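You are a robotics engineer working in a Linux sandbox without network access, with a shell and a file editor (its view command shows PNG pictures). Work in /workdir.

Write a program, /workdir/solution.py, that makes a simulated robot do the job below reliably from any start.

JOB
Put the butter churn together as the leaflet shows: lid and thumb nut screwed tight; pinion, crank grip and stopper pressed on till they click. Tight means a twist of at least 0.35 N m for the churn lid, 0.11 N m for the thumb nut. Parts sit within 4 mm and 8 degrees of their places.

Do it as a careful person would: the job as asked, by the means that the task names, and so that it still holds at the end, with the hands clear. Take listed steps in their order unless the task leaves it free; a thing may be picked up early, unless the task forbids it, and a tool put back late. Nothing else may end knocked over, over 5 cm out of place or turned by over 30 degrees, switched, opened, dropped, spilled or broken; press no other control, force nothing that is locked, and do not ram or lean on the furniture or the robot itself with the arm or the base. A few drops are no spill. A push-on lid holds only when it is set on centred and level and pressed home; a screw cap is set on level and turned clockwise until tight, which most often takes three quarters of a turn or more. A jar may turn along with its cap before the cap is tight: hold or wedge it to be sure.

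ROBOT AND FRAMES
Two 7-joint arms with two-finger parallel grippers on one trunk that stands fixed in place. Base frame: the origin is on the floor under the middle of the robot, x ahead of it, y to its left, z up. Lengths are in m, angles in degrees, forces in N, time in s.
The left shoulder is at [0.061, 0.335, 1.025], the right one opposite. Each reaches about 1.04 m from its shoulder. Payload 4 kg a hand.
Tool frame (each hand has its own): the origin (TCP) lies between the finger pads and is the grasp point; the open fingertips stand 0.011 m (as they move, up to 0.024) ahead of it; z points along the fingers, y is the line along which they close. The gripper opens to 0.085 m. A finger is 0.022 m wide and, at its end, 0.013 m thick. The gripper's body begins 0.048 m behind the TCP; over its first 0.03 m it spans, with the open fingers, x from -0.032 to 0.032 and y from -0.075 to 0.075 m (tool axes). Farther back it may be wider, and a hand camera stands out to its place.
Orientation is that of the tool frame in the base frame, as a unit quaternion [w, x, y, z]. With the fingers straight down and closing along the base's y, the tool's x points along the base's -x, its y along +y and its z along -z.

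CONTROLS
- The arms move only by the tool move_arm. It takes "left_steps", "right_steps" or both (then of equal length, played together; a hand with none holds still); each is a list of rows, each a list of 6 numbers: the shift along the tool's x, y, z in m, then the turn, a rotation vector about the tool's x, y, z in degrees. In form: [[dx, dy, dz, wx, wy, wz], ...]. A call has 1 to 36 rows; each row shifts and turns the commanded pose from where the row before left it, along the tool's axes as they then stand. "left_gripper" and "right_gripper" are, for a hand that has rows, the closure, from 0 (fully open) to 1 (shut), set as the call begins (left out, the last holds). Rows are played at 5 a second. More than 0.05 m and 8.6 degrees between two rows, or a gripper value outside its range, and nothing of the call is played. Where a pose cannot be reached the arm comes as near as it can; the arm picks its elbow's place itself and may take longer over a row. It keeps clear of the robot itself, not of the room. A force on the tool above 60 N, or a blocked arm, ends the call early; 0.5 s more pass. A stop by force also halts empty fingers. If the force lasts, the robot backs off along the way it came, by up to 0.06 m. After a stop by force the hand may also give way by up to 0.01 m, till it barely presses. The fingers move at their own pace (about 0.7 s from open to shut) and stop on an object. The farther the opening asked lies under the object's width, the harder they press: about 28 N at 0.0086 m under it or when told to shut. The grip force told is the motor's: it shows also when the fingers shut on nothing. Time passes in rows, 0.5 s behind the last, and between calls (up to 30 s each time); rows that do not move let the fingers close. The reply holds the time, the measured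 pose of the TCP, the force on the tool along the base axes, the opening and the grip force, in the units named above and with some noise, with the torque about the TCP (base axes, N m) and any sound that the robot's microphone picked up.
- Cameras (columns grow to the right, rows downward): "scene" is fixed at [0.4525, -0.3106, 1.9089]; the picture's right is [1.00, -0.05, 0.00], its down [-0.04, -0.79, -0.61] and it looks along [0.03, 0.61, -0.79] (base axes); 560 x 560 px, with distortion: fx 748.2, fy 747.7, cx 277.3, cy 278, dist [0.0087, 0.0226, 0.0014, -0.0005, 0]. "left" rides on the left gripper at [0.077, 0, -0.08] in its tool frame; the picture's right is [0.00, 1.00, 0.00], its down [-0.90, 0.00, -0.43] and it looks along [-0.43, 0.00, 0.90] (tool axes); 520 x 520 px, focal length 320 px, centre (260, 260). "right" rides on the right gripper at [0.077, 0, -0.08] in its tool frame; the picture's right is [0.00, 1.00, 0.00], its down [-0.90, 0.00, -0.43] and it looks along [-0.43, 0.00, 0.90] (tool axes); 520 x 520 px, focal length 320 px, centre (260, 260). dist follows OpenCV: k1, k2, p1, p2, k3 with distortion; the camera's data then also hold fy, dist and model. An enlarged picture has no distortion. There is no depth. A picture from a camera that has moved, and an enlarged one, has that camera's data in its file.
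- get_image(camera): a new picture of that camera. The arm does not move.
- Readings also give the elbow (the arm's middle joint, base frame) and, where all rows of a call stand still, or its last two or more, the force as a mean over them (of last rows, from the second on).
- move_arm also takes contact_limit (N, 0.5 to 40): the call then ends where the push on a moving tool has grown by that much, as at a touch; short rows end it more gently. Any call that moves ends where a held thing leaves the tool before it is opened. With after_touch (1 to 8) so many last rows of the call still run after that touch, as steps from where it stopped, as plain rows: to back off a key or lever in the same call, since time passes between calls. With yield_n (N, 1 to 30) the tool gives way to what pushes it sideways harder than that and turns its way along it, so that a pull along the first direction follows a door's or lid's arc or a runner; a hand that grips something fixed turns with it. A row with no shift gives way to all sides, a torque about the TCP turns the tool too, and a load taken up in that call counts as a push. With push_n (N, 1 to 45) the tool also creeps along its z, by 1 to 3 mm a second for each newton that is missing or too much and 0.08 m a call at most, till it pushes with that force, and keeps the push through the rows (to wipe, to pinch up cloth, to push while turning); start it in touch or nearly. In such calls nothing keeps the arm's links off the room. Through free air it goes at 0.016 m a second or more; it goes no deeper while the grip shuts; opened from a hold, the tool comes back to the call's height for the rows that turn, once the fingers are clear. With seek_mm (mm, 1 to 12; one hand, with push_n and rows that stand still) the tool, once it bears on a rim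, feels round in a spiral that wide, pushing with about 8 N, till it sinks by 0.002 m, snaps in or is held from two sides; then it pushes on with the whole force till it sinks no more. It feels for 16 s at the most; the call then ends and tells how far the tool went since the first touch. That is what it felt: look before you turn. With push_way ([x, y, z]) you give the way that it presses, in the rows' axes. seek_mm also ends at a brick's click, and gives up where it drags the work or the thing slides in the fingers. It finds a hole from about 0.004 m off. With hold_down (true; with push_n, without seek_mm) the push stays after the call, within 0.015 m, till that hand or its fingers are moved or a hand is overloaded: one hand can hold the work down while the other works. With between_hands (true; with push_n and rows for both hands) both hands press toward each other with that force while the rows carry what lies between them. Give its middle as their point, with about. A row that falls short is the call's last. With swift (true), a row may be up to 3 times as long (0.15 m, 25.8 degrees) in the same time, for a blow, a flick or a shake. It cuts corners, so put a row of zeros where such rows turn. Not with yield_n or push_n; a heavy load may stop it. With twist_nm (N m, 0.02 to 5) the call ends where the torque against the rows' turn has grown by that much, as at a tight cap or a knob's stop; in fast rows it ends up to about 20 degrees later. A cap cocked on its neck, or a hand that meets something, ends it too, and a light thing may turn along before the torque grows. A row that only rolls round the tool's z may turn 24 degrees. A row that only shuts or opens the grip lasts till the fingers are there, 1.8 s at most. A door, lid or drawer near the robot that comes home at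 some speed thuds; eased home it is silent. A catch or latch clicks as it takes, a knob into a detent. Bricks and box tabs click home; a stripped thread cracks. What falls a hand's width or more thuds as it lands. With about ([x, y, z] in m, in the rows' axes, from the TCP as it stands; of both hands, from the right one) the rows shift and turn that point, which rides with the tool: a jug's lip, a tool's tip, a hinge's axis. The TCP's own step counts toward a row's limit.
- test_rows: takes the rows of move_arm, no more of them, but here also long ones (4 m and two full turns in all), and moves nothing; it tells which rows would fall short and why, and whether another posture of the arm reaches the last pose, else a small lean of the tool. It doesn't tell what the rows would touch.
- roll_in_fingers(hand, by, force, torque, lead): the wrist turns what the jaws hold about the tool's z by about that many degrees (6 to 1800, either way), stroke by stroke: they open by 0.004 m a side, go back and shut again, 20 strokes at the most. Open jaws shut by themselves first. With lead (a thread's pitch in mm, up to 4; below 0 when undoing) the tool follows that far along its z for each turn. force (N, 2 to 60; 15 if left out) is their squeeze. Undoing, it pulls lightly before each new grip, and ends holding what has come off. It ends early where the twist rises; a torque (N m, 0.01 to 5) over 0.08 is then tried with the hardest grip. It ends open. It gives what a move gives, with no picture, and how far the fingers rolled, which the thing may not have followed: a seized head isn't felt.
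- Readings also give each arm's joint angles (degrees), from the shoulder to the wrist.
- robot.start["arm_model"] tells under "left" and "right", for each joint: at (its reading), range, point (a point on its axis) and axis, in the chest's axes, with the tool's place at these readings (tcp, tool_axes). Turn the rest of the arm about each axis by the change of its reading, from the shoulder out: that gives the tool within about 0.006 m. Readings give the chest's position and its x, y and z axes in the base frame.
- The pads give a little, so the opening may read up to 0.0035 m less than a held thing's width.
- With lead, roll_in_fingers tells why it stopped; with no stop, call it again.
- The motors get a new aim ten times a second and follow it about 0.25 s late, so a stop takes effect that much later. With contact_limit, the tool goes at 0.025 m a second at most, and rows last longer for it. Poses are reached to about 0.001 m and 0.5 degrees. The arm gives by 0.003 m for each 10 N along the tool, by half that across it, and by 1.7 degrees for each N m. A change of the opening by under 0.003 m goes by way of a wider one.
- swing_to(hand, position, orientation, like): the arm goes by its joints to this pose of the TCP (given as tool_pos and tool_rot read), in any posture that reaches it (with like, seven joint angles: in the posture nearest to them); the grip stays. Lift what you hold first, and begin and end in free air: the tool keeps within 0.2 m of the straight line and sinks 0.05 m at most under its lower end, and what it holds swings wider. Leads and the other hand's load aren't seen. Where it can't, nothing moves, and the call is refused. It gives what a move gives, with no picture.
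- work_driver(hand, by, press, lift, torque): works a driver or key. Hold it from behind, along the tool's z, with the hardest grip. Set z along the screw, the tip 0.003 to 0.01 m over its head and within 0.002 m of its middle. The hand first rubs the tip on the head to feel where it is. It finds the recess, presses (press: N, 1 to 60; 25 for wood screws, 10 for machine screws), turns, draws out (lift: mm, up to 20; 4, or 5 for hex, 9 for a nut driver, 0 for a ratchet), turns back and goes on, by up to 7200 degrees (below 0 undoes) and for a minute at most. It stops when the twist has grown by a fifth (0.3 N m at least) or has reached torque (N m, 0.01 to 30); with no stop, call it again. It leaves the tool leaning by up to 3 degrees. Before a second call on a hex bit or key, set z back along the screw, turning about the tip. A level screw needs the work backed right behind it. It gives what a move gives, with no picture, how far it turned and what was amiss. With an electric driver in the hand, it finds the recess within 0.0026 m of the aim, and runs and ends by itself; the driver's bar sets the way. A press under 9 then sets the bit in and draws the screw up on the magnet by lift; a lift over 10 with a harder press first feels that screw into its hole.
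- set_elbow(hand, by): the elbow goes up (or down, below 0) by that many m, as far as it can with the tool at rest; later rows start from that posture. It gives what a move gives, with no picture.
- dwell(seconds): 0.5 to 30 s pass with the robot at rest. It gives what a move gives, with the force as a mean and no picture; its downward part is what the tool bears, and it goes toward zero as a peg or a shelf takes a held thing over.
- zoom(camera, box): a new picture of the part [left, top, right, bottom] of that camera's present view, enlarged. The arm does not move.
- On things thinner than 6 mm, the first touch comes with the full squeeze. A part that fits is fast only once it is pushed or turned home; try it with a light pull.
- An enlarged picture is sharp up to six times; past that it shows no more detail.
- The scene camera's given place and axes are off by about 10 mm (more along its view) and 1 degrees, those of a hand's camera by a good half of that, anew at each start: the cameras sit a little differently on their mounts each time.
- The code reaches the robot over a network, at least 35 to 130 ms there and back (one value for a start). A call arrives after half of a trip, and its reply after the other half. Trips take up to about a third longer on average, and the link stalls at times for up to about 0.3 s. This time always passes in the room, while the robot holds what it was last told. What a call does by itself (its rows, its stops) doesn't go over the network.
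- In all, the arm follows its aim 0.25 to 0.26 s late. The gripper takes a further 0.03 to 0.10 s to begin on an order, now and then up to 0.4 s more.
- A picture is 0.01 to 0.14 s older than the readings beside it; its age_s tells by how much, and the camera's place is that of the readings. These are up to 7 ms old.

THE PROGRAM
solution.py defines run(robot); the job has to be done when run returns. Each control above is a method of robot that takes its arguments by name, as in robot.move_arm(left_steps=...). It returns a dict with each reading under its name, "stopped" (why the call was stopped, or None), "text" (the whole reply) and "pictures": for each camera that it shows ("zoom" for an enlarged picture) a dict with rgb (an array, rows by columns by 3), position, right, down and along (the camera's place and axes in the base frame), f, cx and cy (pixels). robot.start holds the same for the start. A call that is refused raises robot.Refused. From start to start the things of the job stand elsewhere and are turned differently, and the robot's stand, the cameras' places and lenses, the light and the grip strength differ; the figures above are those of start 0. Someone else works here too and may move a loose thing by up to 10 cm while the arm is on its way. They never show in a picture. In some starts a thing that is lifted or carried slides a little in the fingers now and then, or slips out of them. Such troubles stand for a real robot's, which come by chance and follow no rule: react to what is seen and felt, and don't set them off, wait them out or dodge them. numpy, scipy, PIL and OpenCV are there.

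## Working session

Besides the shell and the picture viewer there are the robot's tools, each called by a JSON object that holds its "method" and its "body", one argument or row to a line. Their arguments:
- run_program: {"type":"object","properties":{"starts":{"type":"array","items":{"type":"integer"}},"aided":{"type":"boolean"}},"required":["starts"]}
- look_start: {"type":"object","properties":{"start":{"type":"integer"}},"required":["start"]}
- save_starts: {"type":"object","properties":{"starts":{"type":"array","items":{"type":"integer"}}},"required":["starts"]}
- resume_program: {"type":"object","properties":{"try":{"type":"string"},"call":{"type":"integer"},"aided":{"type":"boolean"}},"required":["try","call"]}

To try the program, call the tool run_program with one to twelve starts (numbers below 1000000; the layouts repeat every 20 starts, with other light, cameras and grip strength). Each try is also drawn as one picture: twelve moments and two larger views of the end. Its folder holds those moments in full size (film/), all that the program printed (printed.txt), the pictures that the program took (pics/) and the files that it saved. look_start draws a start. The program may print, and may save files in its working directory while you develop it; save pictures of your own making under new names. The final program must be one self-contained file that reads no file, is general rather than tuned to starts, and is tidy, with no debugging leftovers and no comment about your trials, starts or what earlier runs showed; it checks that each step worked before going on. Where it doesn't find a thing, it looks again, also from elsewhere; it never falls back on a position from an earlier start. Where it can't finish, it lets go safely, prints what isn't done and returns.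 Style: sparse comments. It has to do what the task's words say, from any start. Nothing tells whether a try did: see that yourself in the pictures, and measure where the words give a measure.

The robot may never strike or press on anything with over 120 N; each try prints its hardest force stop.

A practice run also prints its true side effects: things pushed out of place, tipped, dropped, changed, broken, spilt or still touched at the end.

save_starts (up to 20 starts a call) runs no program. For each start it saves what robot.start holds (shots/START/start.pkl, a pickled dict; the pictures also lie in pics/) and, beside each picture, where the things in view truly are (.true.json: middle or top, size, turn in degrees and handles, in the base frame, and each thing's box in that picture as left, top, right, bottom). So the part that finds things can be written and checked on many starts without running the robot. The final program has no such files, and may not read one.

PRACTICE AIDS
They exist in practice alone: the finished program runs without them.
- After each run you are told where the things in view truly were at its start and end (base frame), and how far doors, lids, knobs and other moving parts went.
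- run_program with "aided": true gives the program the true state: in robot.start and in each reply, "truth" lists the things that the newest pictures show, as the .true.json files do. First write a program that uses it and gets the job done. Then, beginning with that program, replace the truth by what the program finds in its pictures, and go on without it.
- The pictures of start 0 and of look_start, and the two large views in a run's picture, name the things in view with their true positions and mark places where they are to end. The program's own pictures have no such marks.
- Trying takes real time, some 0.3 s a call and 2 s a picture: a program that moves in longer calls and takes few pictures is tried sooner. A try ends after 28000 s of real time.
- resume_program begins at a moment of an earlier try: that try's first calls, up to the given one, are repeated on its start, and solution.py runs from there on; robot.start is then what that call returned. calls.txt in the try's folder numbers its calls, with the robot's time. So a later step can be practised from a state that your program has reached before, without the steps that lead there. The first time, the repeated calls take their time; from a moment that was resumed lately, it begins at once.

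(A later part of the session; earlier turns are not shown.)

```bash
cd /workdir; cat dev/c_vision.py dev/c2_search.py
```

```text
# ------------------------------------------------------------------ vision

EDGE_CONTRAST = 0.015


class View:
    """A picture with its camera's pose, corrected by the mounting error `mount`."""

    def __init__(self, picture, mount=None):
        self.told = Pose(picture["position"], Rotation.from_matrix(
            np.column_stack([picture[k] for k in ("right", "down", "along")])).as_matrix())
        self.pose = self.told @ (mount or Pose())
        self.f, self.centre = picture["f"], np.array([picture["cx"], picture["cy"]]) - 0.5
        self.rgb = np.asarray(picture["rgb"], np.float32)
        self.size = np.array(self.rgb.shape[1::-1])
        self.tone = np.log(cv2.GaussianBlur(self.rgb, (0, 0), 0.9) + 25)
        self.dx, self.dy = (cv2.Sobel(self.tone, cv2.CV_32F, *d) / 8 for d in ((1, 0), (0, 1)))
        self.slope = np.hypot(self.dx, self.dy).max(axis=2)
        self.screens, self.shade, self.fields = [], [], {}

    def project(self, X):
        C = (np.asarray(X) - self.pose.p) @ self.pose.R
        return self.centre + self.f * C[..., :2] / np.maximum(C[..., 2:], 1e-3)

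    def rays(self, U):
        U = (np.asarray(U, float) - self.centre) / self.f
        return np.concatenate([U, np.ones_like(U[..., :1])], axis=-1) @ self.pose.R.T

    def on_plane(self, U, z):
        d = self.rays(U)
        return self.pose.p + d * (z - self.pose.p[2]) / d[..., 2:]

    def scale(self, X):
        return self.f / ((X - self.pose.p) @ self.pose.axis)

    def sample(self, image, U):
        flat = np.asarray(U, np.float32).reshape(-1, U.shape[-2], 2)
        out = cv2.remap(image, flat, None, cv2.INTER_LINEAR, borderMode=cv2.BORDER_REPLICATE)
        return out.reshape(U.shape[:-1] + image.shape[2:])

    def silhouette(self, things):
        mask = np.zeros(self.slope.shape, np.uint8)
        for shape, pose in things:
            for skin in shape.skins:
                X = pose(skin)
                X = X[(X - self.pose.p) @ self.pose.axis > 0.004]
                if len(X):
                    cv2.fillConvexPoly(mask, cv2.convexHull(self.project(X).round().astype(np.int32)), 1)
        return mask

    def screen(self, things):
        """Note what may hide other things: first the fingers."""
        self.screens = things
        self.shade = [self.silhouette([thing]) > 0 for thing in things]

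    def sees(self, X, margin=3):
        U = self.project(X)
        seen = ((U > margin) & (U < self.size - 1 - margin)).all(axis=1)
        u, v = np.clip(U, 0, self.size - 1).astype(int).T
        for (shape, pose), shade in zip(self.screens, self.shade):
            doubt, back = seen & shade[v, u], pose.inv()
            if doubt.any():
                seen[doubt] = ~shape.hides(back(X[doubt]), back(self.pose.p))
        return seen

    def outline(self, shape, pose, gap):
        """The shape's edges as they should show: points in its frame, pixels and pixel normals."""
        P, T = shape.edges(pose.inv()(self.pose.p), gap)
        X = pose(P)
        U = self.project(X)
        along = self.project(pose(P + 1e-4 * T)) - U
        keep = self.sees(X) & (np.linalg.norm(along, axis=1) > 2e-5 * self.scale(X))
        return P[keep], U[keep], unit(along[keep])[:, ::-1] * [1, -1]

    def contrast(self, U, N, span):
        """Edge strength along each normal, at whole pixels from -span to span."""
        steps = np.arange(-span - 1, span + 2)[:, None]
        line = U[:, None] + N[:, None] * steps
        side = N[:, None, ::-1] * [1.5, -1.5]
        tone = sum(self.sample(self.tone, line + k * side) for k in (-1, 0, 1)) / 3
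        change = (tone[:, 2:] - tone[:, :-2]) / 2
        grey = change.mean(axis=2, keepdims=True)
        return np.sqrt(grey[..., 0] ** 2 + 2 * ((change - grey) ** 2).sum(axis=2))

    def edge_field(self, pitch):
        """Edge directions as doubled angles, their length the edge's weight, spread over `pitch` pixels."""
        pitch = max(1, round(pitch))
        if pitch not in self.fields:
            dx, dy = (np.dstack([d.mean(axis=2), 1.4 * (d - d.mean(axis=2, keepdims=True))])
                      for d in (self.dx, self.dy))
            xx, yy, xy = (dx * dx).sum(axis=2), (dy * dy).sum(axis=2), (dx * dy).sum(axis=2)
            field = np.dstack([xx - yy, 2 * xy]) / (xx + yy + (1.5 * EDGE_CONTRAST) ** 2)[..., None]
            self.fields[pitch] = cv2.GaussianBlur(field.astype(np.float32), (0, 0), 0.5 * pitch)
        return self.fields[pitch]

    def match(self, U, N, width):
        """For each edge point the offset to the likeliest edge near it, and that edge's weight."""
        span = int(2.5 * width) + 2
        g = self.contrast(U, N, span)
        offsets = np.arange(1 - span, span)
        peak = (g[:, 1:-1] >= g[:, :-2]) & (g[:, 1:-1] > g[:, 2:])
        strength = g[:, 1:-1] ** 2 / (g[:, 1:-1] ** 2 + EDGE_CONTRAST ** 2) * peak
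        best = np.argmax(strength * g[:, 1:-1] ** 0.3 * np.exp(-0.5 * (offsets / width) ** 2), axis=1)
        i = np.arange(len(U))
        a, b, c = g[i, best], g[i, best + 1], g[i, best + 2]
        return offsets[best] + np.clip(0.5 * (c - a) / (2 * b - a - c + 1e-9), -0.5, 0.5), strength[i, best]


class Fit:
    def __init__(self, pose, score, matches=()):
        self.pose, self.score, self.matches = pose, score, matches


def best(fits):
    return max(fits, key=lambda fit: fit.score)


def edge_gap(shape):
    return max(1.2 * MM, shape.reach / 25)


def refine(views, shape, pose, freedom, axes=None, widths=(1.5, 0.8, 0.4, 0.3), hinge=None):
    """Pull the shape's edges onto the pictures' edges.

    `freedom` is how far it may be off along and about `axes` (mm, degrees); widths are in mm.
    """
    sigma = np.concatenate([np.multiply(freedom[:3], MM), np.radians(freedom[3:])])
    axes = np.eye(3) if axes is None else axes
    total, score, matches = np.zeros(6), 0.0, []
    for width in widths:
        pivot = pose(shape.middle if hinge is None else hinge)
        rows, gaps, weights, spreads, matches = [], [], [], [], []
        for view in views:
            P, U, N = view.outline(shape, pose, edge_gap(shape))
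            if len(P) < 12:
                continue
            X = pose(P)
            spread = max(width * MM * view.scale(pivot), 1.2)
            offset, weight = view.match(U, N, spread)
            pull = np.column_stack([((view.project(X + 1e-5 * a) - U) * N).sum(axis=1) / 1e-5 for a in np.eye(3)])
            rows.append(np.hstack([pull @ axes, np.cross(X - pivot, pull) @ axes]) * sigma)
            gaps.append(offset)
            weights.append(weight)
            spreads.append(np.full(len(P), spread))
            matches.append((view, P, U + N * offset[:, None], N, weight))
        if not rows:
            return Fit(pose, 0.0)
        J, gap, weight, spread = np.vstack(rows), *map(np.concatenate, (gaps, weights, spreads))
        step = np.zeros(6)
        for _ in range(6):
            w = weight / (1 + ((gap - J @ step) / (0.6 * spread)) ** 2) / (2 * spread) ** 2
            step = np.linalg.solve(J.T @ (J * w[:, None]) + np.eye(6), J.T @ (w * gap) - total)
        total += step
        move = step * sigma
        pose = pose.turned(Rotation.from_rotvec(axes @ move[3:]).as_matrix(), pivot).shifted(axes @ move[:3])
        score = float(np.mean(weight * np.exp(-0.5 * ((gap - J @ step) / (0.8 * spread)) ** 2)))
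    return Fit(pose, score, matches)


def slide(view, shape, pose, reach, axes=None, blur=0.5 * MM):
    """Try the shape's outline at every shift within `reach` along the first two `axes`."""
    axes = np.eye(3) if axes is None else axes
    P, U, N = view.outline(shape, pose, 1.6 * max(edge_gap(shape), 1.5 * blur))
    if len(P) < 12:
        return Fit(pose, 0.0)
    middle = pose(shape.middle)
    pitch = max(blur, 1 / view.scale(middle), reach / 25)
    ticks = np.arange(-int(reach / pitch), int(reach / pitch) + 1) * pitch
    shifts = np.dstack(np.meshgrid(ticks, ticks)).reshape(-1, 2) @ axes[:, :2].T
    x, y, z = np.float32(view.pose.inv()(pose(P)).T)[:, None] + np.float32(shifts @ view.pose.R).T[..., None]
    u, v = (w / z * np.float32(view.f) + np.float32(c) for w, c in zip((x, y), view.centre))
    field = cv2.remap(view.edge_field(pitch * view.scale(middle)), u, v, cv2.INTER_LINEAR)
    across = np.column_stack([N[:, 0] ** 2 - N[:, 1] ** 2, 2 * N[:, 0] * N[:, 1]])
    scores = field.reshape(len(shifts), -1) @ np.float32(across).ravel() / len(P)
    return Fit(pose.shifted(shifts[np.argmax(scores)]), float(scores.max()))


# ------------------------------------------------------------------ search

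ON_TABLE, ROUGHLY = (3, 3, 0.05, 0, 0, 6), (4, 4, 2, 1, 1, 8)


def disc(radius):
    return cv2.getStructuringElement(cv2.MORPH_ELLIPSE, (2 * int(radius) + 1,) * 2)


def tint(tone):
    """Red against green, yellow against blue, and brightness."""
    return tone @ np.array([[1, 0.5, 1 / 3], [-1, 0.5, 1 / 3], [0, -1, 1 / 3]], np.float32)


def bare_table(view, scale):
    """Mask of the large, plain, grey parts of a wide picture; `scale` is in pixels per m."""
    hue = tint(view.tone)[..., :2]
    plain = (view.slope < max(0.016, 3 * np.median(view.slope))) & (view.silhouette(view.screens[:1]) == 0)
    plain &= np.linalg.norm(hue - np.median(hue[plain & (view.tone.mean(axis=2) > 4.5)], axis=0), axis=2) < 0.1
    plain = cv2.morphologyEx(plain.astype(np.uint8), cv2.MORPH_OPEN, disc(0.005 * scale))
    _, labels, stats, _ = cv2.connectedComponentsWithStats(plain, connectivity=4)
    return (labels > 0) & (stats[labels, cv2.CC_STAT_AREA] > 0.008 * scale ** 2)


def blobs(view, table, known):
    """Places and radii of whatever stands on the bare table and is not among the `known`, largest first."""
    scale = view.f / (view.pose.p[2] - table)
    bare = bare_table(view, scale)
    taken = cv2.dilate(view.silhouette(known + view.screens[:1]), disc(0.004 * scale)) > 0
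    depth = cv2.GaussianBlur(cv2.distanceTransform((~bare & ~taken).astype(np.uint8), cv2.DIST_L2, 5), (0, 0), 1)
    peaks = np.argwhere((depth == cv2.dilate(depth, disc(0.008 * scale))) & (depth > 3))[:, ::-1]
    ring = np.array([spin(a)[:2, 0] for a in range(0, 360, 10)])
    found = []
    for u in sorted(peaks, key=lambda u: -depth[u[1], u[0]]):
        pixels = depth[u[1], u[0]]
        radius = pixels / view.scale(view.on_plane(u, table))
        point = view.on_plane(u, table + 0.55 * radius)
        about = view.sample(np.dstack([bare, taken]).astype(np.float32), u + ring * (1.5 * pixels + 5)).mean(axis=0)
        sharp = view.sample(view.slope, u + ring[:, None] * np.arange(pixels + 1)[:, None]).max(axis=1)
        if (0.007 < radius < 0.09 and 0.2 < np.linalg.norm(point - SHOULDER) < 1.0
                and about @ [1, 0.5] > 0.3 and np.percentile(sharp, 75) > 0.035
                and all(np.linalg.norm(point - other) > 1.2 * size for other, size in found)):
            found.append((point, radius))
    return found


def spins(shape, pose, swing, blur):
    """The pose turned about the upright through its middle, by up to `swing` degrees either way."""
    period = shape.period if abs(pose.axis[2]) > 0.99 else 360
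    if period == 0:
        return [pose]
    step = min(max(np.degrees(3 * blur / shape.reach), 2), period / 4)
    count = int(min(swing, period / 2) / step)
    return [pose.turned(spin(k * step), pose(shape.middle)) for k in range(-count, count + 1)]


def locate(view, shape, guesses, reach, freedom, swing=0):
    """The best fit within `reach` (m, sideways) and `swing` (degrees) of any of the guesses."""
    blur = np.clip(reach / 16, 0.5 * MM, max(MM, shape.reach / 30))
    starts = [slide(view, shape, pose, reach, blur=blur) for guess in guesses
              for pose in spins(shape, guess, swing, blur)]
    starts.sort(key=lambda start: -start.score)
    widths = np.array([1.5, 1, 0.7, 0.4, 0.3]) * np.linspace(max(1, 1.3 * blur / MM), 1, 5)
    return best(refine([view], shape, start.pose, freedom, widths=widths) for start in starts[:4])


def resting(name, R, point, floor):
    """The thing with its middle over `point`, turned by R and lying on `floor`; the dasher stands in its block."""
    shape, lift = SHAPES[name], BLOCK_FOOT if name == "dasher" and R[2, 2] > 0.99 else 0
    return Pose((*(point - R @ shape.middle)[:2], floor + lift - (shape.skin @ R[2]).min()), R)


def identify(view, name, point, floor, fallen, freedom):
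    """The best fit of a thing that rests near `point`, upright or, if it may have `fallen`, in any way."""
    shape = SHAPES[name]
    ways = [(np.eye(3), freedom)] + [(R, ROUGHLY) for R in (PARTS[name].rests if fallen else ())]
    return best(locate(view, shape, [resting(name, R, point, floor)], 0.004 + 0.6 * shape.reach, play, 180)
                for R, play in ways)


def colour_of(view, name, pose):
    """The thing's tint, and the tone of its darker reds, against what lies round it."""
    inside = cv2.erode(view.silhouette([(SHAPES[name], pose)]), disc(MM * view.scale(pose.p)))
    around = cv2.dilate(inside, disc(0.015 * view.scale(pose.p))) > inside
    if not (inside.any() and around.any()):
        return np.zeros(4)
    tone, ground = view.tone[inside > 0], np.median(view.tone[around], axis=0)
    return np.append(np.median(tint(tone), axis=0) - tint(ground), np.percentile(tone[:, 0], 10) - ground[0])


def likeness(view, name, fit):
    """The fit's score, less what is wrong with its colour and what is hidden of it."""
    shape, (_, least, most) = SHAPES[name], LOOKS[name]
    colour = colour_of(view, name, fit.pose)
    edges, _ = shape.edges(fit.pose.inv()(view.pose.p), 2 * edge_gap(shape))
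    hidden = 1 - view.sees(fit.pose(edges)).mean()
    return fit.score - np.abs(colour - np.clip(colour, least, most)) @ [1.5, 1.5, 0.5, 0.7] - 0.7 * hidden


def solve_mount(sights, mount):
    """The camera's mounting error and the table's height, from fits of still things in many pictures."""
    names = sorted({name for name, _ in sights})
    places = [np.median([fit.pose.p for n, fit in sights if n == name], axis=0) for name in names]

    def misfit(x):
        out = []
        for name, fit in sights:
            view, P, U, N, weight = fit.matches[0]
            view.pose = view.told @ mount @ small_move(x[:6])
            k = 7 + 2 * names.index(name)
            pose = Pose((*x[k:k + 2], x[6]), fit.pose.R)
            out.append(((view.project(pose(P)) - U) * N).sum(axis=1) * weight / view.scale(pose.p))
        return np.concatenate(out) / (0.2 * MM)

    x = np.concatenate([np.zeros(6), [np.median([p[2] for p in places])], *(p[:2] for p in places)])
    for loss in ("soft_l1", "cauchy"):
        x = least_squares(misfit, x, loss=loss, x_scale=1e-3, max_nfev=40).x
    misfit(x)
    return mount @ small_move(x[:6]), x[6], {name: x[7 + 2 * k:9 + 2 * k] for k, name in enumerate(names)}
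```

```bash
cd /workdir; cat dev/d_hand.py; cat dev/z_dev.py
```

```text
# -------------------------------------------------------------------- hand

FINGERS_DOWN = np.diag([-1.0, 1.0, -1.0])
CAMERA = Pose((0.077, 0, -0.08), turn((0, 1, 0), -25.4) @ spin(90))
PICTURE = 520
FOCAL = 320.0
WIDEST = 0.085
SHOULDER = np.array([0.061, 0.335, 1.025])
UPPER_ARM, FOREARM, TOOL_LENGTH, REACH = 0.421, 0.314, 0.31, 0.727
STILL = [0.0] * 6


def pointing(yaw, lean=0.0):
    """Fingers down; `lean` tips them away from the camera's side."""
    return spin(yaw) @ FINGERS_DOWN @ turn((0, 1, 0), -lean)


def tip_reach(opening):
    """How far the fingertips stand ahead of the TCP."""
    return np.sqrt(0.057 ** 2 - (opening / 2 - 0.006) ** 2) - 0.033


def finger_shape(opening):
    half, tip = opening / 2 / MM, tip_reach(opening) / MM
    return Shape([box(64, 150, -100, -48)] + [
        box(length, thick, z0, z1, at=(0, side * (half + gap + thick / 2), 0))
        for side in (-1, 1) for length, thick, gap, z0, z1 in ((23, 18, -0.5, tip - 39, tip + 0.5),
                                                               (40, 45, 1, -50, tip - 36))])


def hand_boxes(opening, load=None):
    """Opposite corners of boxes about the pads, the rest of the hand and the points `load`; tool frame."""
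    half, tip = opening / 2, tip_reach(opening)
    boxes = [(-0.011, half, 0.011, half + 0.014, tip), (-0.011, -half - 0.014, 0.011, -half, tip),
             (-0.02, half, 0.02, half + 0.03, tip - 0.03), (-0.02, -half - 0.03, 0.02, -half, tip - 0.03),
             (-0.032, -0.075, 0.032, 0.075, -0.04), (-0.075, -0.025, 0.11, 0.025, -0.068),
             (-0.05, -0.05, 0.09, 0.05, -0.11)]
    boxes = [[(x0, y0, -0.4), (x1, y1, z1)] for x0, y0, x1, y1, z1 in boxes]
    if load is not None:
        boxes.append([load.min(0), load.max(0)])
    return np.array(boxes)


def lowest(tool, boxes):
    low, high = boxes[:, 0], boxes[:, 1]
    return tool.p[2] + np.minimum(low * tool.R[2], high * tool.R[2]).sum(axis=1).min()


def clearance(tool, boxes, points):
    low, high = boxes[:, 0], boxes[:, 1]
    P = tool.inv()(points)[:, None]
    out = np.maximum(low - P, P - high)
    return float((np.linalg.norm(np.maximum(out, 0), axis=2) + np.minimum(out.max(axis=2), 0)).min(initial=1))


def backed(tool, rise):
    """The tool drawn back along its axis until it is that much higher."""
    return tool.shifted(tool.axis * max(rise, 0) / tool.axis[2])


def stretch(tool):
    """How far the wrist would be from the shoulder."""
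    return float(np.linalg.norm(tool.p - TOOL_LENGTH * tool.axis - SHOULDER))


def wrist_bend(tool):
    """The angle between forearm and tool, with the elbow as high as it goes."""
    span = min(stretch(tool), UPPER_ARM + FOREARM)
    along = unit(tool.p - TOOL_LENGTH * tool.axis - SHOULDER)
    run = (span ** 2 + FOREARM ** 2 - UPPER_ARM ** 2) / (2 * span)
    drop = np.sqrt(max(FOREARM ** 2 - run ** 2, 0))
    return angle_between(run * along - drop * unit(UP - along * along[2]), tool.axis)


def reachable(tool, spare=0.0):
    return 0.27 < stretch(tool) < REACH - spare and wrist_bend(tool) < 112


def wrist_turn(tool):
    """The hand's yaw against the arm's own bearing; the wrist's range is about -340 to 0."""
    return wrap(bearing(-tool.R[:, 0]) - bearing(tool.p - SHOULDER) + 170) - 170


def blend(a, b, share):
    """A pose between two, turning the way that the wrist can."""
    swing = wrist_turn(b) + bearing(b.p - SHOULDER) - wrist_turn(a) - bearing(a.p - SHOULDER)
    rest = Rotation.from_matrix((spin(swing) @ a.R).T @ b.R).as_rotvec()
    return Pose(a.p + share * (b.p - a.p), spin(share * swing) @ a.R @ Rotation.from_rotvec(share * rest).as_matrix())


def within_reach(tool):
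    """The nearest pose that the arm can take: less lean toward the shoulder, else nearer or farther."""
    for _ in range(60):
        if reachable(tool):
            break
        out = unit((tool.p - SHOULDER) * [1, 1, 0])
        if stretch(tool) < 0.3:
            tool = tool.shifted(0.005 * out)
        elif tool.axis @ out < -0.01:
            tool = tool.turned(turn(np.cross(out, UP), 1), tool.p)
        else:
            tool = tool.shifted(-0.005 * out)
    return tool


def way_out(tool, rise):
    """Poses that draw the tool back along its axis, as far as the arm lets it."""
    return [within_reach(backed(tool, r)) for r in np.linspace(0, rise, 2 + int(max(rise, 0) / 0.06))[1:]]


class Trouble(Exception):
    """A step did not go as planned; it can be begun afresh."""


class Lost(Trouble):
    """What the hand held has left it."""


class GiveUp(Exception):
    """The job cannot be finished."""


class Hand:
    """One arm. Rows count from the commanded pose, so `aim` keeps an estimate of it."""

    def __init__(self, robot, side):
        self.robot, self.side = robot, side
        self.reply = robot.start
        self.aim = self.pose
        self.mount = Pose()
        self.heard = ""

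    def read(self, name):
        return self.reply[f"{self.side}_{name}"]

    @property
    def pose(self):
        w, x, y, z = self.read("tool_rot")
        return Pose(self.read("tool_pos"), Rotation.from_quat([x, y, z, w]).as_matrix())

    @property
    def opening(self):
        return self.read("opening")

    def note(self, reply):
        self.reply = reply
        self.heard += " " + str(reply.get("heard", ""))
        return reply["stopped"]

    def send(self, rows, **options):
        stopped = self.note(self.robot.move_arm(**{f"{self.side}_steps": np.array(rows).tolist()}, **options))
        for row in rows:
            self.aim = self.aim @ small_move(np.concatenate([row[:3], np.radians(row[3:])]))
        return stopped or ("out of reach" if "out of reach" in self.reply["text"] else None)

    def play(self, rows, opening=None, **options):
        """Returns why the rows ended early, if that is a stop which `options` ask for."""
        grip = {} if opening is None else {f"{self.side}_gripper": float(np.clip(1 - opening / WIDEST, 0, 1))}
        stopped = None
        for i in range(0, len(rows), 36):
            stopped = stopped or self.send(rows[i:i + 36], **grip, **options)
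        if np.any(rows) or options:
            for _ in range(3):
                if not stopped and not options and np.linalg.norm(self.aim.p - self.pose.p) > 2 * MM:
                    stopped = self.send([STILL] * 2)
            self.follow()
        if stopped:
            self.aim = self.pose
            if "left the tool" in stopped:
                raise Lost("it left the fingers")
            if stopped == "out of reach" or not {"contact_limit", "twist_nm", "seek_mm"} & set(options):
                raise Trouble(stopped)
        return stopped

    def follow(self):
        off = self.aim.inv() @ self.pose
        error = np.concatenate([off.p, Rotation.from_matrix(off.R).as_rotvec()])
        large = np.abs(error) > np.repeat([2 * MM, np.radians(1.2)], 3)
        self.aim = self.aim @ small_move(error * np.where(large, 1, 0.25))

    def rows(self, path, speed=0.03, rate=8.2):
        """Rows through the poses of `path`, each at most `speed` m and `rate` degrees."""
        rows, here = [], self.aim
        for goal in path:
            swing = Rotation.from_matrix(here.R.T @ goal.R).as_rotvec(degrees=True)
            shift = goal.p - here.p
            n = int(max(np.linalg.norm(shift) / speed, np.linalg.norm(swing) / rate)) + 1
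            R = here.R
            for _ in range(n):
                rows.append(np.concatenate([R.T @ shift, swing]) / n)
                R = R @ Rotation.from_rotvec(swing / n, degrees=True).as_matrix()
            here = goal
        return rows

    def go(self, *path, opening=None, speed=0.03, **options):
        rows = self.rows(path, speed)
        return self.play(rows[:-1] + [0.7 * rows[-1], 0.3 * rows[-1], STILL], opening, **options)

    def set_fingers(self, opening):
        self.play([STILL], opening)

    def press(self, force, rows=(STILL,) * 5, **options):
        return self.play(list(rows), push_n=float(force), push_way=(self.aim.R.T @ -UP).tolist(), **options)

    def clockwise(self, angle, pivot, rate):
        """Rows that turn the tool about the upright through `pivot`."""
        turns = np.linspace(0, angle, int(np.ceil(angle / rate)) + 1)[1:]
        return self.rows([self.aim.turned(spin(-a), pivot) for a in turns])

    def lift_elbow(self):
        self.note(self.robot.set_elbow(hand=self.side, by=0.15))
        self.aim = self.pose

    def shows(self, point):
        x, y, z = (self.pose @ CAMERA).inv()(point)
        u, v = FOCAL * x / z, FOCAL * y / z
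        return z > 0 and abs(u) < 215 and -215 < v < (170 if abs(u) < 1000 * self.opening - 20 else 25)

    def look(self, point=None, size=None):
        """A picture of `size` m about `point`, or of the camera's whole view."""
        box = (0, 0, PICTURE, PICTURE)
        if point is not None:
            x, y, z = (self.pose @ CAMERA @ self.mount).inv()(point)
            z = max(z, 0.01)
            half = int(np.clip(FOCAL * size / z / 2, 43, PICTURE / 2))
            u, v = np.clip(PICTURE / 2 + FOCAL * np.array([x, y]) / z, half, PICTURE - half).astype(int)
            box = (u - half, v - half, u + half, v + half)
        reply = self.robot.zoom(camera=self.side, box=[int(b) for b in box])
        view = View(reply["pictures"]["zoom"], self.mount)
        view.tool = view.told @ CAMERA.inv()
        view.screen([(finger_shape(self.opening), view.tool)])
        return view


# dev hooks
import sys, pickle, json, time, traceback, functools
np.set_printoptions(precision=4, suppress=True, linewidth=200)
NAMES={'stopper':'stopper','drive gear':'gear','pinion gear':'pinion','shaft bush':'bush','churn jar':'jar','churn crank':'crank','thumb nut':'nut','crank grip':'grip','churn lid':'lid','churn dasher':'dasher','dasher block':'block'}
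LOG=open('log.txt','w'); DEPTH=[0]; SPY=[None]; SNAP=[]
def log(*a): print(' '*DEPTH[0]+' '.join(str(x) for x in a),file=LOG,flush=True)
def ps(p): return f'({p.p[0]*1e3:.1f},{p.p[1]*1e3:.1f},{p.p[2]*1e3:.1f} yaw {p.yaw:.1f} tilt {p.tilt:.1f})'
def fmt(v):
    if isinstance(v,Pose): return ps(v)
    if isinstance(v,Fit): return f'Fit{ps(v.pose)} s={v.score:.2f}'
    if isinstance(v,(float,np.floating)): return f'{v:.4f}'
    if isinstance(v,(tuple,list)): return '['+','.join(fmt(x) for x in v[:6])+']'
    if isinstance(v,(str,int,bool,np.bool_,type(None))) or isinstance(v,np.ndarray) and v.size<8: return str(v)
    return type(v).__name__
def truepose(t):
    n=NAMES[t['name']]; R=spin(t['yaw']); p=np.array([*t['centre'][:2],t['foot_top_z'][0]])
    if n=='crank': p-=R[:,0]*.030
    if n=='jar': p+=R[:,0]*.0265
    return Pose(p,R)
class Spy:
    def __init__(s,r,n=0):
        s.r=r; s.start=r.start; s.last=r.start; s.Refused=r.Refused; s.n=n; s.truth={}; s.upd(r.start); SPY[0]=s
    def upd(s,r):
        for t in r.get('truth') or []: s.truth[t['name']]=t
    def __getattr__(s,k):
        def f(**a):
            s.n+=1
            r=s.last=getattr(s.r,k)(**a); s.upd(r)
            args={x:(len(y) if 'steps' in x else round(y,3) if isinstance(y,float) else y) for x,y in a.items() if x!='push_way'}
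            if 'left_tool_pos' in r:
                w,x,y,z=r['left_tool_rot']; p=Pose(r['left_tool_pos'],Rotation.from_quat([x,y,z,w]).as_matrix()@FINGERS_DOWN)
                extra=[l for l in r['text'].split('\n') if not l.startswith(('t:','left_','right_','chest','left joints allow','right joints allow','stops so far','hardest'))]
                log(f"#{s.n} t{r['t']} {k}",str(args).replace("'",'').replace('left_',''),ps(p),'F',r['left_ft_force'],'Tz',r['left_wrist_torque'][2],'w',r['left_opening'],'q7',r['left_joint angles'][6],'el',np.round(r['left_elbow'],2).tolist(),*[e[:400] for e in extra])
            return r
        return f
def trace(cls,*names):
    for n in names:
        def mk(f,n):
            @functools.wraps(f)
            def g(self,*a,**k):
                log('>',n,*[fmt(x) for x in a if not isinstance(x,View)]); DEPTH[0]+=1
                try: r=f(self,*a,**k)
                except Exception as e: DEPTH[0]-=1; log('!',n,repr(e)); raise
                DEPTH[0]-=1
                if r is not None: log('<',n,fmt(r),('in_hand '+ps(Pose(R=FINGERS_DOWN)@self.in_hand) if n=='check_grip' else ''))
                return r
            return g
        if hasattr(cls,n): setattr(cls,n,mk(getattr(cls,n),n))
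_look=Hand.look
def look(self,*a,**k):
    v=_look(self,*a,**k); v.n=SPY[0].n; v.opening=self.opening; return v
Hand.look=look
_refine=refine
def refine(views,shape,pose,*a,**k):
    f=_refine(views,shape,pose,*a,**k)
    name=[n for n in SHAPES if SHAPES[n] is shape]
    for v in views:
        SNAP.append(dict(n=getattr(v,'n',0),name=name[0] if name else '?',guess=(pose.p,pose.R),pose=(f.pose.p,f.pose.R),cam=(v.pose.p,v.pose.R),score=f.score,opening=getattr(v,'opening',0),U=[m[0].project(f.pose(m[1])).astype('f2') for m in f.matches if m[0] is v]))
    return f
def finish(): pickle.dump(SNAP,open('snap.pkl','wb'))
def tr(*names):
    for t in SPY[0].truth.values():
        if NAMES.get(t['name']) in names: log('TRUTH',t['name'],t['centre'],t['yaw'],'tilt',t.get('tilt'),t['foot_top_z'])
_locate=locate
def locate(view,shape,*a,**k):
    f=_locate(view,shape,*a,**k)
    if sys._getframe(1).f_code.co_name not in ('<genexpr>','calibrate'): log('locate',[n for n in SHAPES if SHAPES[n] is shape][0],fmt(f))
    return f
_scan=Bench.scan
def scan(self,*a):
    r=list(_scan(self,*a)); log('scan',*[f'{n}:{s:.2f}@{p(SHAPES[n].middle)[0]*1e3:.0f},{p(SHAPES[n].middle)[1]*1e3:.0f},t{p.tilt:.0f}#{v.n}' for s,n,p,v in r if s>0.25]); return r
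Bench.scan=scan
def after(name,g):
    f=getattr(Job,name)
    def h(self,*a,**k):
        try: return f(self,*a,**k)
        finally: g(self,*a)
    setattr(Job,name,h)
def report(job,*names):
    for n in names:
        if n in job.at: log('AT',n,ps(job.at[n]),'mid',job.middle(n))
        tr(n)
def cal(job):
    json.dump(dict(mount=[job.hand.mount.p.tolist(),job.hand.mount.R.tolist()]),open('state_cal.json','w')); log('table',job.table)
    T={NAMES[k]:truepose(t) for k,t in SPY[0].truth.items() if k in NAMES}
    log('SURVEY',*[f'{n}:{np.linalg.norm(p.p-T[n].p)*1e3:.1f}'+(f'/{wrap(p.yaw-T[n].yaw):.0f}' if SHAPES[n].period==360 else '') for n,p in job.at.items() if n in T])
after('sight',report); after('search',lambda j,*n: len(n)==1 and report(j,*n)); after('calibrate',cal); after('fasten',lambda j,n: tr(n,'jar',*['crank']*(n in('nut','grip'))))
after('check_grip',lambda j: j.held and log('grip',j.held,f's={j.grip_score:.2f} skew {j.skew:.1f}',ps(Pose(R=FINGERS_DOWN)@j.in_hand),j.well_held()))
trace(Job,'pick','set_on','fasten','put_down','find','search','slide_on','shaft_tip','withdraw')
_advance=Job.advance
def advance(self,name):
    try: _advance(self,name)
    except Exception as e: EVENTS.append(f'{name}@{SPY[0].n}:{type(e).__name__[0]} {str(e)[:28]}'); raise
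Job.advance=advance; EVENTS=[]
_run=run
def run(robot):
    robot=Spy(robot)
    try: _run(robot)
    except Exception: traceback.print_exc(); log(traceback.format_exc())
    finally: finish(); print(*EVENTS,sep='; '); log('EVENTS',*EVENTS)
```

```bash
cd /workdir; cat dev/f_bench.py
```

```text
# --------------------------------------------------------------- the bench

GOOD, SURE, POOR = 0.42, 0.52, 0.35
LOOKOUTS = [Pose(p, pointing(yaw)) for p, yaw in (((0.40, 0.58, 1.08), 0), ((0.60, 0.36, 1.07), -20),
                                                  ((0.62, 0.40, 1.06), -135), ((0.44, 0.60, 1.08), -135))]
PARKED, CLEAR = Pose((0.28, -0.1, 1.15), pointing(0)), Pose((0.33, 0.42, 1.1), pointing(0))
CALIBRATION = [Pose(p, pointing(yaw, lean)) for p, yaw, lean in (
    ((0.42, 0.50, 1.00), -20, 15), ((0.42, 0.50, 0.98), -90, -22), ((0.42, 0.47, 1.00), -170, 0),
    ((0.52, 0.40, 0.98), -100, 0), ((0.38, 0.58, 1.06), -10, 0))]


def outline_of(points):
    return cv2.convexHull(np.float32(points)[:, :2].copy())


def depth_in(outline, point):
    return cv2.pointPolygonTest(outline, (float(point[0]), float(point[1])), True)


def above(point, height, yaw=-20):
    """Fingers down, with the camera a little on the robot's side of `point`."""
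    R = pointing(bearing(point - SHOULDER) + yaw)
    return within_reach(Pose((*point[:2], height), R).shifted(-0.02 * R[:, 0]))


class Bench:
    """Knows where things are, and moves the hand and what it holds among them."""

    def __init__(self, robot):
        self.robot = robot
        self.hand = Hand(robot, "left")
        self.table = 0.74
        self.at, self.last_seen, self.views = {}, {}, {}
        self.churn, self.fallen = ["jar"], set()
        self.first_places, self.mistaken, self.awkward, self.chosen = [], [], [], Pose()
        self.held, self.in_hand, self.grip_score, self.seated = None, None, 0.0, False

    def middle(self, name):
        return self.at[name](SHAPES[name].middle)

    def put(self, name, pose):
        """Note where a thing is; the churn moves as one, and the block with the dasher that stands in it."""
        if name in ("jar", "lid") and name in self.churn and name in self.at:
            move = pose @ self.at[name].inv()
            self.at.update({other: move @ self.at[other] for other in self.churn})
        if name == "dasher" and name not in self.fallen:
            self.at["block"] = Pose(pose.p).at_height(self.table)
        self.at[name] = pose

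    def forget(self, name):
        self.last_seen[name] = self.middle(name)
        if name not in self.churn:
            del self.at[name]

    # ---- moving about

    def obstacles(self, *but):
        return np.vstack([np.zeros((1, 3))] + [pose(SHAPES[name].skin) for name, pose in self.at.items()
                                               if name not in but and name != self.held])

    def route(self, goal, opening):
        """Rise only as far as the things on the way ask: a load plumb, an empty hand along its axis."""
        here, points = self.hand.aim, self.obstacles()
        boxes = hand_boxes(max(opening or 0, self.hand.opening),
                           self.in_hand(SHAPES[self.held].skin) if self.held else None)
        floor = self.table + 0.012 + max([0.044] + [SHAPES[name].height for name in SHAPES if name not in self.at])
        points = points[points[:, 2] > floor - 0.02]

        def lifted(tool, z):
            return within_reach(tool.at_height(z) if self.held else backed(tool, z - tool.p[2]))

        def free_height(tool, keep):
            z = tool.p[2] + max(floor - lowest(tool, boxes), 0 if keep else -1)
            while z < self.table + 0.45 and clearance(lifted(tool, z), boxes, points) < 0.02:
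                z += 0.015
            return z

        def column(tool, z):
            return [lifted(tool, h) for h in np.arange(tool.p[2] + 0.05, z - 0.01, 0.05)]

        count = 2 + int(np.linalg.norm((goal.p - here.p)[:2]) / 0.03
                        + (abs(wrist_turn(goal) - wrist_turn(here)) + angle_between(goal.axis, here.axis)) / 15)
        steps = np.arange(count)
        tools = [blend(here, goal, k / (count - 1)) for k in steps]
        heights = np.array([free_height(tool, not self.held or k in (0, count - 1)) for k, tool in enumerate(tools)])
        heights = (heights - 0.045 * np.abs(steps[:, None] - steps)).max(axis=1)
        path = [lifted(tool, z) for tool, z in zip(tools, heights)]
        return column(here, heights[0]) + path[:1], path[1:] + column(goal, heights[-1])[::-1] + [goal]

    def travel(self, goal, opening=None):
        rise, onward = self.route(goal, opening)
        if rise[-1].p[2] < self.hand.aim.p[2] + 0.002:
            rise = []
        if opening and rise:
            self.hand.go(*rise)
        self.hand.go(*([] if opening else rise), *onward, opening=opening)

    def merit(self, tool, opening, points):
        """How good a place this is for the hand: room about it, the camera on the robot's side, little lean."""
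        turned, boxes = wrist_turn(tool), hand_boxes(opening)
        if not (-300 < turned < -12 and reachable(tool, 0.012) and reachable(backed(tool, 0.06), 0.012)):
            return -np.inf
        area = outline_of(self.first_places + [SHOULDER, PARKED.p])
        if depth_in(area, tool.p - TOOL_LENGTH * tool.axis) < min(depth_in(area, tool.p), 0) - 0.05:
            return -np.inf
        near = points[np.linalg.norm(points - tool.p, axis=1) < 0.35]
        room = min(0.012, *(clearance(pose, boxes, near[near[:, 2] > lowest(pose, boxes)])
                            for pose in [tool] + way_out(tool, self.table + 0.24 - tool.p[2]))) / MM
        failures = sum(np.linalg.norm(tool.p - other.p) < 0.015 and np.linalg.norm(tool.R - other.R) < 0.5
                       for other in self.awkward)
        return (room + 4 * min(room - 3, 0) - max(0, -70 - turned) / 25 - abs(turned + 40) / 200
                - (180 - tool.tilt) / 20 - 8 * failures)

    def choose(self, options, opening, points):
        """The best of the (cost, tool, ...) options for the hand."""
        top, chosen = -np.inf, None
        for option in sorted(options, key=lambda option: option[0]):
            if 12 - option[0] < top:
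                break
            value = self.merit(option[1], opening, points) - option[0]
            if value > top:
                top, chosen = value, option
        if chosen is None:
            raise GiveUp("the arm cannot get there")
        self.chosen = chosen[1]
        return chosen[1:]

    # ---- looking

    def things(self, view, but):
        return [(SHAPES[name], view.tool @ self.in_hand if name == self.held else pose)
                for name, pose in self.at.items() if name not in but]

    def picture_of(self, name, pose=None):
        pose = pose or self.at[name]
        view = self.hand.look(pose(SHAPES[name].middle), 2 * SHAPES[name].reach + 0.035)
        view.screen(view.screens + self.things(view, [name]))
        return view

    def sight(self, name):
        """Find a loose part afresh from close by."""
        view, shape, pose = self.picture_of(name), SHAPES[name], self.at[name]
        if pose(shape.skin)[:, 2].min() < self.table + 0.012:
            fit = identify(view, name, self.middle(name), self.table, name in self.fallen, ON_TABLE)
        else:
            fit = locate(view, shape, [pose], 0.006, (2, 2, 2, 2, 2, 6), 10)
        if fit.score < GOOD:
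            self.mistaken.append((name, self.middle(name)))
            self.forget(name)
            raise Trouble("it is not where it was")
        self.put(name, fit.pose)

    def scan(self, lookout, names):
        """Whatever may be one of `names` in the view from there, as (likeness, name, pose, view)."""
        self.travel(lookout, None if self.held else WIDEST)
        wide = self.hand.look()
        known = self.things(wide, names + self.churn * (names[0] in self.churn))
        for point, radius in blobs(wide, self.table, known):
            likely = [name for name in names if 0.4 < radius / (LOOKS[name][0] * MM) < 1.6]
            if not likely:
                continue
            view = self.hand.look(point, 0.1 + 3.5 * radius)
            view.screen(view.screens + known)
            for name in likely:
                mounted = name == "lid" and name in self.churn
                fit = identify(view, name, view.on_plane(view.project(point), self.table + 0.1) if mounted else point,
                               self.table + LID_TIGHT * mounted, name in self.fallen and not mounted,
                               ON_TABLE if self.first_places else ROUGHLY)
                middle = fit.pose(SHAPES[name].middle)
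                doubts = sum(other == name and np.linalg.norm(middle - p) < 0.01 for other, p in self.mistaken)
                yield likeness(view, name, fit) - 0.05 * doubts, name, fit.pose, view

    def search(self, *names):
        """Look for things from one place after another, until each is surely recognised."""
        lookouts, seen, found = LOOKOUTS, [], {}
        if names[0] in self.last_seen:
            point = self.last_seen[names[0]]
            lookouts = [above(point, self.table + 0.31)] + sorted(LOOKOUTS, key=lambda t: np.linalg.norm(t.p - point))
        for lookout in lookouts:
            unsure = [name for name in names if found.get(name, 0) < SURE]
            if not unsure:
                break
            seen += self.scan(lookout, unsure)
            found = {}
            for name in set(names) - set(self.churn):
                self.at.pop(name, None)
            for score, name, pose, view in sorted(seen, key=lambda entry: -entry[0]):
                middle = pose(SHAPES[name].middle)
                if score > POOR and name not in found and all(
                        np.linalg.norm(middle - self.middle(other)) > 0.015 for other in found):
                    found[name], self.views[name] = score, view
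                    self.put(name, pose)
        return [name for name in names if name not in found]

    def survey(self):
        missing = self.search("jar", *ORDER)
        missing = missing and self.search(*missing)
        if "jar" in missing:
            raise GiveUp("the jar is nowhere to be seen")
        self.calibrate()
        self.first_places = [self.middle(name) for name in self.at]

    def calibrate(self):
        """Find out how the camera sits on the hand, from views of the small parts from several sides."""
        sights = []
        for tool in CALIBRATION:
            self.travel(tool)
            shown = [name for name in ("bush", "gear", "pinion", "nut", "stopper", "crank")
                     if name in self.at and self.hand.shows(self.at[name].p)]
            for name in shown[:3]:
                guess = resting(name, spin(self.at[name].yaw), self.middle(name), self.table)
                fit = locate(self.picture_of(name), SHAPES[name], [guess], 0.018, (3, 3, 3, 0, 0, 6), 8)
                if fit.score > GOOD:
                    sights.append((name, fit))
        if len(sights) < 4:
            raise GiveUp("too little is in view to measure the camera")
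        for _ in range(2):
            self.hand.mount, self.table, places = solve_mount(sights, self.hand.mount)
            sights = [(name, refine([fit.matches[0][0]], SHAPES[name], Pose((*places[name], self.table), fit.pose.R),
                                    (2, 2, 0.01, 0, 0, 0), widths=(0.8, 0.4, 0.3))) for name, fit in sights]
            sights = [(name, fit) for name, fit in sights if fit.matches]
        for name, view in self.views.items():
            view.pose = view.told @ self.hand.mount
            guess = resting(name, spin(self.at[name].yaw), self.middle(name), self.table)
            self.put(name, locate(view, SHAPES[name], [guess], 0.018, ON_TABLE).pose)

    def check_grip(self):
        """Measure how the held part sits in the fingers; it may have slid or swung between them."""
        name, shape = self.held, SHAPES[self.held]
        if self.hand.opening < 0.002:
            raise Lost("the fingers are empty")
        view = self.picture_of(name, self.load)
        axes, guess, spun = view.tool.R, view.tool @ self.in_hand, 4 if shape.period else 0
        fit = refine([view], shape, guess, (1.5, 1, 1, 0.7, 2, spun), axes)
        for swing, enough in ((30, self.grip_score - 0.08), (96, GOOD)):
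            if fit.score < enough:
                starts = [slide(view, shape, guess.turned(turn(axes[:, 1], a), view.tool.p).shifted(axes[:, 2] * d),
                                0.012, axes) for a in range(-swing, swing + 1, 6) for d in np.arange(-0.004, 0.02, 0.004)]
                starts.sort(key=lambda start: -start.score)
                fit = best([fit] + [refine([view], shape, start.pose, (4, 1, 4, 1, 5, spun), axes,
                                           (1.5, 1, 0.8, 0.4, 0.3)) for start in starts[:4]])
        self.grip_score = fit.score
        if fit.score > POOR:
            self.in_hand = view.tool.inv() @ fit.pose

    # ---- picking up and putting down

    @property
    def load(self):
        return self.hand.pose @ self.in_hand

    @property
    def skew(self):
        return angle_between(self.in_hand.axis, -UP)

    def tool_for(self, place):
        return place @ self.in_hand.inv()

    def well_held(self):
        part = PARTS[self.held]
        off = self.in_hand.inv()(UP * tip_reach(part.width)) - part.tips
        centred = np.hypot(*off[:2]) < part.offset + 0.2 * MM * self.skew and -0.003 < off[2] < 0.007
        return self.skew < part.skew and (self.held == "dasher" or centred and self.grip_score > POOR)

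    def upright_grasps(self, name):
        part, pose = PARTS[name], self.at[name]
        for yaw in (0, 180) if SHAPES[name].period == 360 else range(0, 360, 10):
            for lean in range(-32, 33, 8):
                R = pose.R @ pointing(yaw - pose.yaw * (SHAPES[name].period != 360), lean)
                tips = pose(part.tips + UP * 0.009 * abs(np.sin(np.radians(lean))))
                yield abs(lean) / 2 + 10 * (abs(lean) > part.skew), Pose(tips - R[:, 2] * tip_reach(part.width), R)

    def fallen_grasps(self, name):
        """The hand leans as far toward the part's top as it can, so as to lean the other way in standing it up."""
        part, pose = PARTS[name], self.at[name]
        boxes, skin = hand_boxes(part.waist_width), pose(SHAPES[name].skin)
        for top in range(0, 360, 15) if pose.tilt > 170 else [bearing(pose.axis)]:
            for yaw in (90, 270) if name == "crank" else (0, 180):
                for lean in range(-24, 72, 4):
                    R = turn(spin(top)[:, 1], lean) @ pointing(top + yaw)
                    tool = Pose(pose(part.waist) + R[:, 2] * (0.008 - tip_reach(part.waist_width)), R)
                    tool = tool.raised(max(self.table + 0.0015 - lowest(tool, boxes[:2]), 0))
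                    if lowest(tool, boxes[2:]) > self.table + 0.003 and clearance(tool, boxes[4:], skin) > -0.001:
                        yield (72 - lean) / 2, tool

    def take_hold(self, name):
        hand, part = self.hand, PARTS[name]
        for _ in range(3):
            upright = self.at[name].tilt < 30
            grasps, width = (self.upright_grasps, part.width) if upright else (self.fallen_grasps, part.waist_width)
            grasp, = self.choose(grasps(name), width + 0.022, self.obstacles(name))
            self.travel(backed(grasp, 0.06 * -grasp.axis[2]), width + 0.022)
            self.sight(name)
            nearest = min((tool for _, tool in grasps(name)), key=lambda tool: np.linalg.norm(tool.R - grasp.R),
                          default=Pose())
            if ((self.at[name].tilt < 30) == upright and np.linalg.norm(nearest.p - grasp.p) < 0.012
                    and np.linalg.norm(nearest.R - grasp.R) < 0.3):
                break
        else:
            raise Trouble("it does not stay in place")
        hand.go(backed(nearest, 0.04 * -grasp.axis[2]), contact_limit=6)
        if hand.go(nearest, speed=0.005, contact_limit=6):
            raise Trouble("the fingers met something")
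        self.close_on(name, width)

    def close_on(self, name, width):
        self.hand.set_fingers(0)
        if abs(self.hand.opening - width) > 0.004:
            self.hand.set_fingers(max(width, self.hand.opening) + 0.02)
            raise Trouble("the fingers missed it")
        self.held, self.in_hand, self.grip_score = name, self.hand.pose.inv() @ self.at[name], SURE + 0.1

    def pick(self, name):
        self.take_hold(name)
        self.hand.go(self.hand.aim.raised(0.03), speed=0.015)
        self.check_grip()

    def release(self, spare=0.012):
        self.at[self.held] = self.load
        self.held, self.seated = None, False
        self.hand.set_fingers(self.hand.opening + spare)

    def lose(self):
        if self.held:
            self.at[self.held] = self.load
            self.forget(self.held)
            self.fallen.add(self.held)
            self.held, self.seated = None, False

    def lower(self, *places, force=6):
        """Carry the held part through `places` until it is stopped."""
        return self.hand.go(*(self.tool_for(place) for place in places), speed=0.005, contact_limit=force)

    def free_spots(self):
        """Clear spots between the places where things stood at first, the best first."""
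        area, points, here = outline_of(self.first_places), self.obstacles(), self.load.p
        radius = np.hypot(*(SHAPES[self.held].skin - SHAPES[self.held].middle)[:, :2].T).max()
        radius = SHAPES[self.held].reach if self.held == "dasher" else radius
        tall = np.minimum(0.4 * (points[:, 2] - self.table), 0.05)

        def worth(spot):
            room = (np.linalg.norm(points[:, :2] - spot[:2], axis=1) - tall).min() - radius
            return (3 * min(room, 0.015) + min(room, 0.06) + 0.6 * min(depth_in(area, spot), 0.05)
                    - 2 * max(abs(np.linalg.norm((spot - SHOULDER)[:2]) - 0.5) - 0.12, 0)
                    - 0.04 * np.linalg.norm((spot - here)[:2]))

        low, high = np.min(self.first_places, axis=0), np.max(self.first_places, axis=0)
        grid = [np.array([x, y, 0]) for x in np.arange(low[0], high[0], 0.02) for y in np.arange(low[1], high[1], 0.02)]
        spots = []
        for spot in sorted([s for s in grid + self.first_places if depth_in(area, s) > -MM], key=worth, reverse=True):
            if all(np.linalg.norm((spot - other)[:2]) > 0.06 for other in spots):
                spots.append(spot)
        return [(100 * (worth(spots[0]) - worth(spot)), spot) for spot in spots[:3]]

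    def places_on_table(self):
        """Upright if the hand can lean that far, else lying so that it can lean far in the next grasp."""
        name, part, shape = self.held, PARTS[self.held], SHAPES[self.held]
        boxes, points = hand_boxes(self.hand.opening), self.obstacles()
        hinge = hinge_between(-self.in_hand.R[2], UP)
        tilts = [(tilt, tilt / 2) for tilt in range(0, part.rights + 1, 4)]
        if self.skew > 40:
            tilts += [(part.lying + more, 40 + more / 2) for more in (0, 6, 12, 18)] + [(180, 60)] * (self.skew > 130)
        if name == "dasher" and self.skew < part.skew:
            places = [self.at["block"] @ Pose(UP * BLOCK_FOOT, spin(yaw)) for yaw in range(0, 360, 15)]
            yield from ((0, self.tool_for(place), place) for place in places)
        for spot_cost, spot in self.free_spots():
            for top in range(0, 360, 15):
                waist = np.append(spot[:2] + spin(top)[:2, 0] * (part.waist - shape.middle)[2], self.table + 0.025)
                regrasp = Pose(waist, turn(spin(top)[:, 1], 50) @ pointing(top))
                hindrance = np.clip(8 - self.merit(regrasp, part.waist_width + 0.022, points), 0, 40)
                for tilt, cost in tilts:
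                    R = spin(top + 90 - bearing(hinge)) @ turn(hinge, tilt)
                    place = Pose((*(spot - R @ shape.middle)[:2], self.table - (shape.skin @ R[2]).min()), R)
                    drop = max(self.table + 0.002 - lowest(self.tool_for(place), boxes), 0)
                    if drop < 0.014:
                        cost += spot_cost + 1.5 * drop / MM + hindrance * (tilt > part.rights)
                        yield cost, self.tool_for(place.raised(drop)), place.raised(drop)

    def put_down(self):
        name = self.held
        tool, place = self.choose(self.places_on_table(), self.hand.opening + 0.02, self.obstacles())
        self.travel(tool.raised(0.04))
        self.lower(place.raised(-0.002), force=3)
        self.release(0.02)
        if place.tilt > 2 or self.grip_score < GOOD:
            self.fallen.add(name)
        upright = place.tilt < max(PARTS[name].rights, 0) + 1
        R = turn(hinge_between(place.axis, UP), place.tilt) @ place.R if upright else place.R
        self.at[name] = resting(name, R, place(SHAPES[name].middle), self.table)
```

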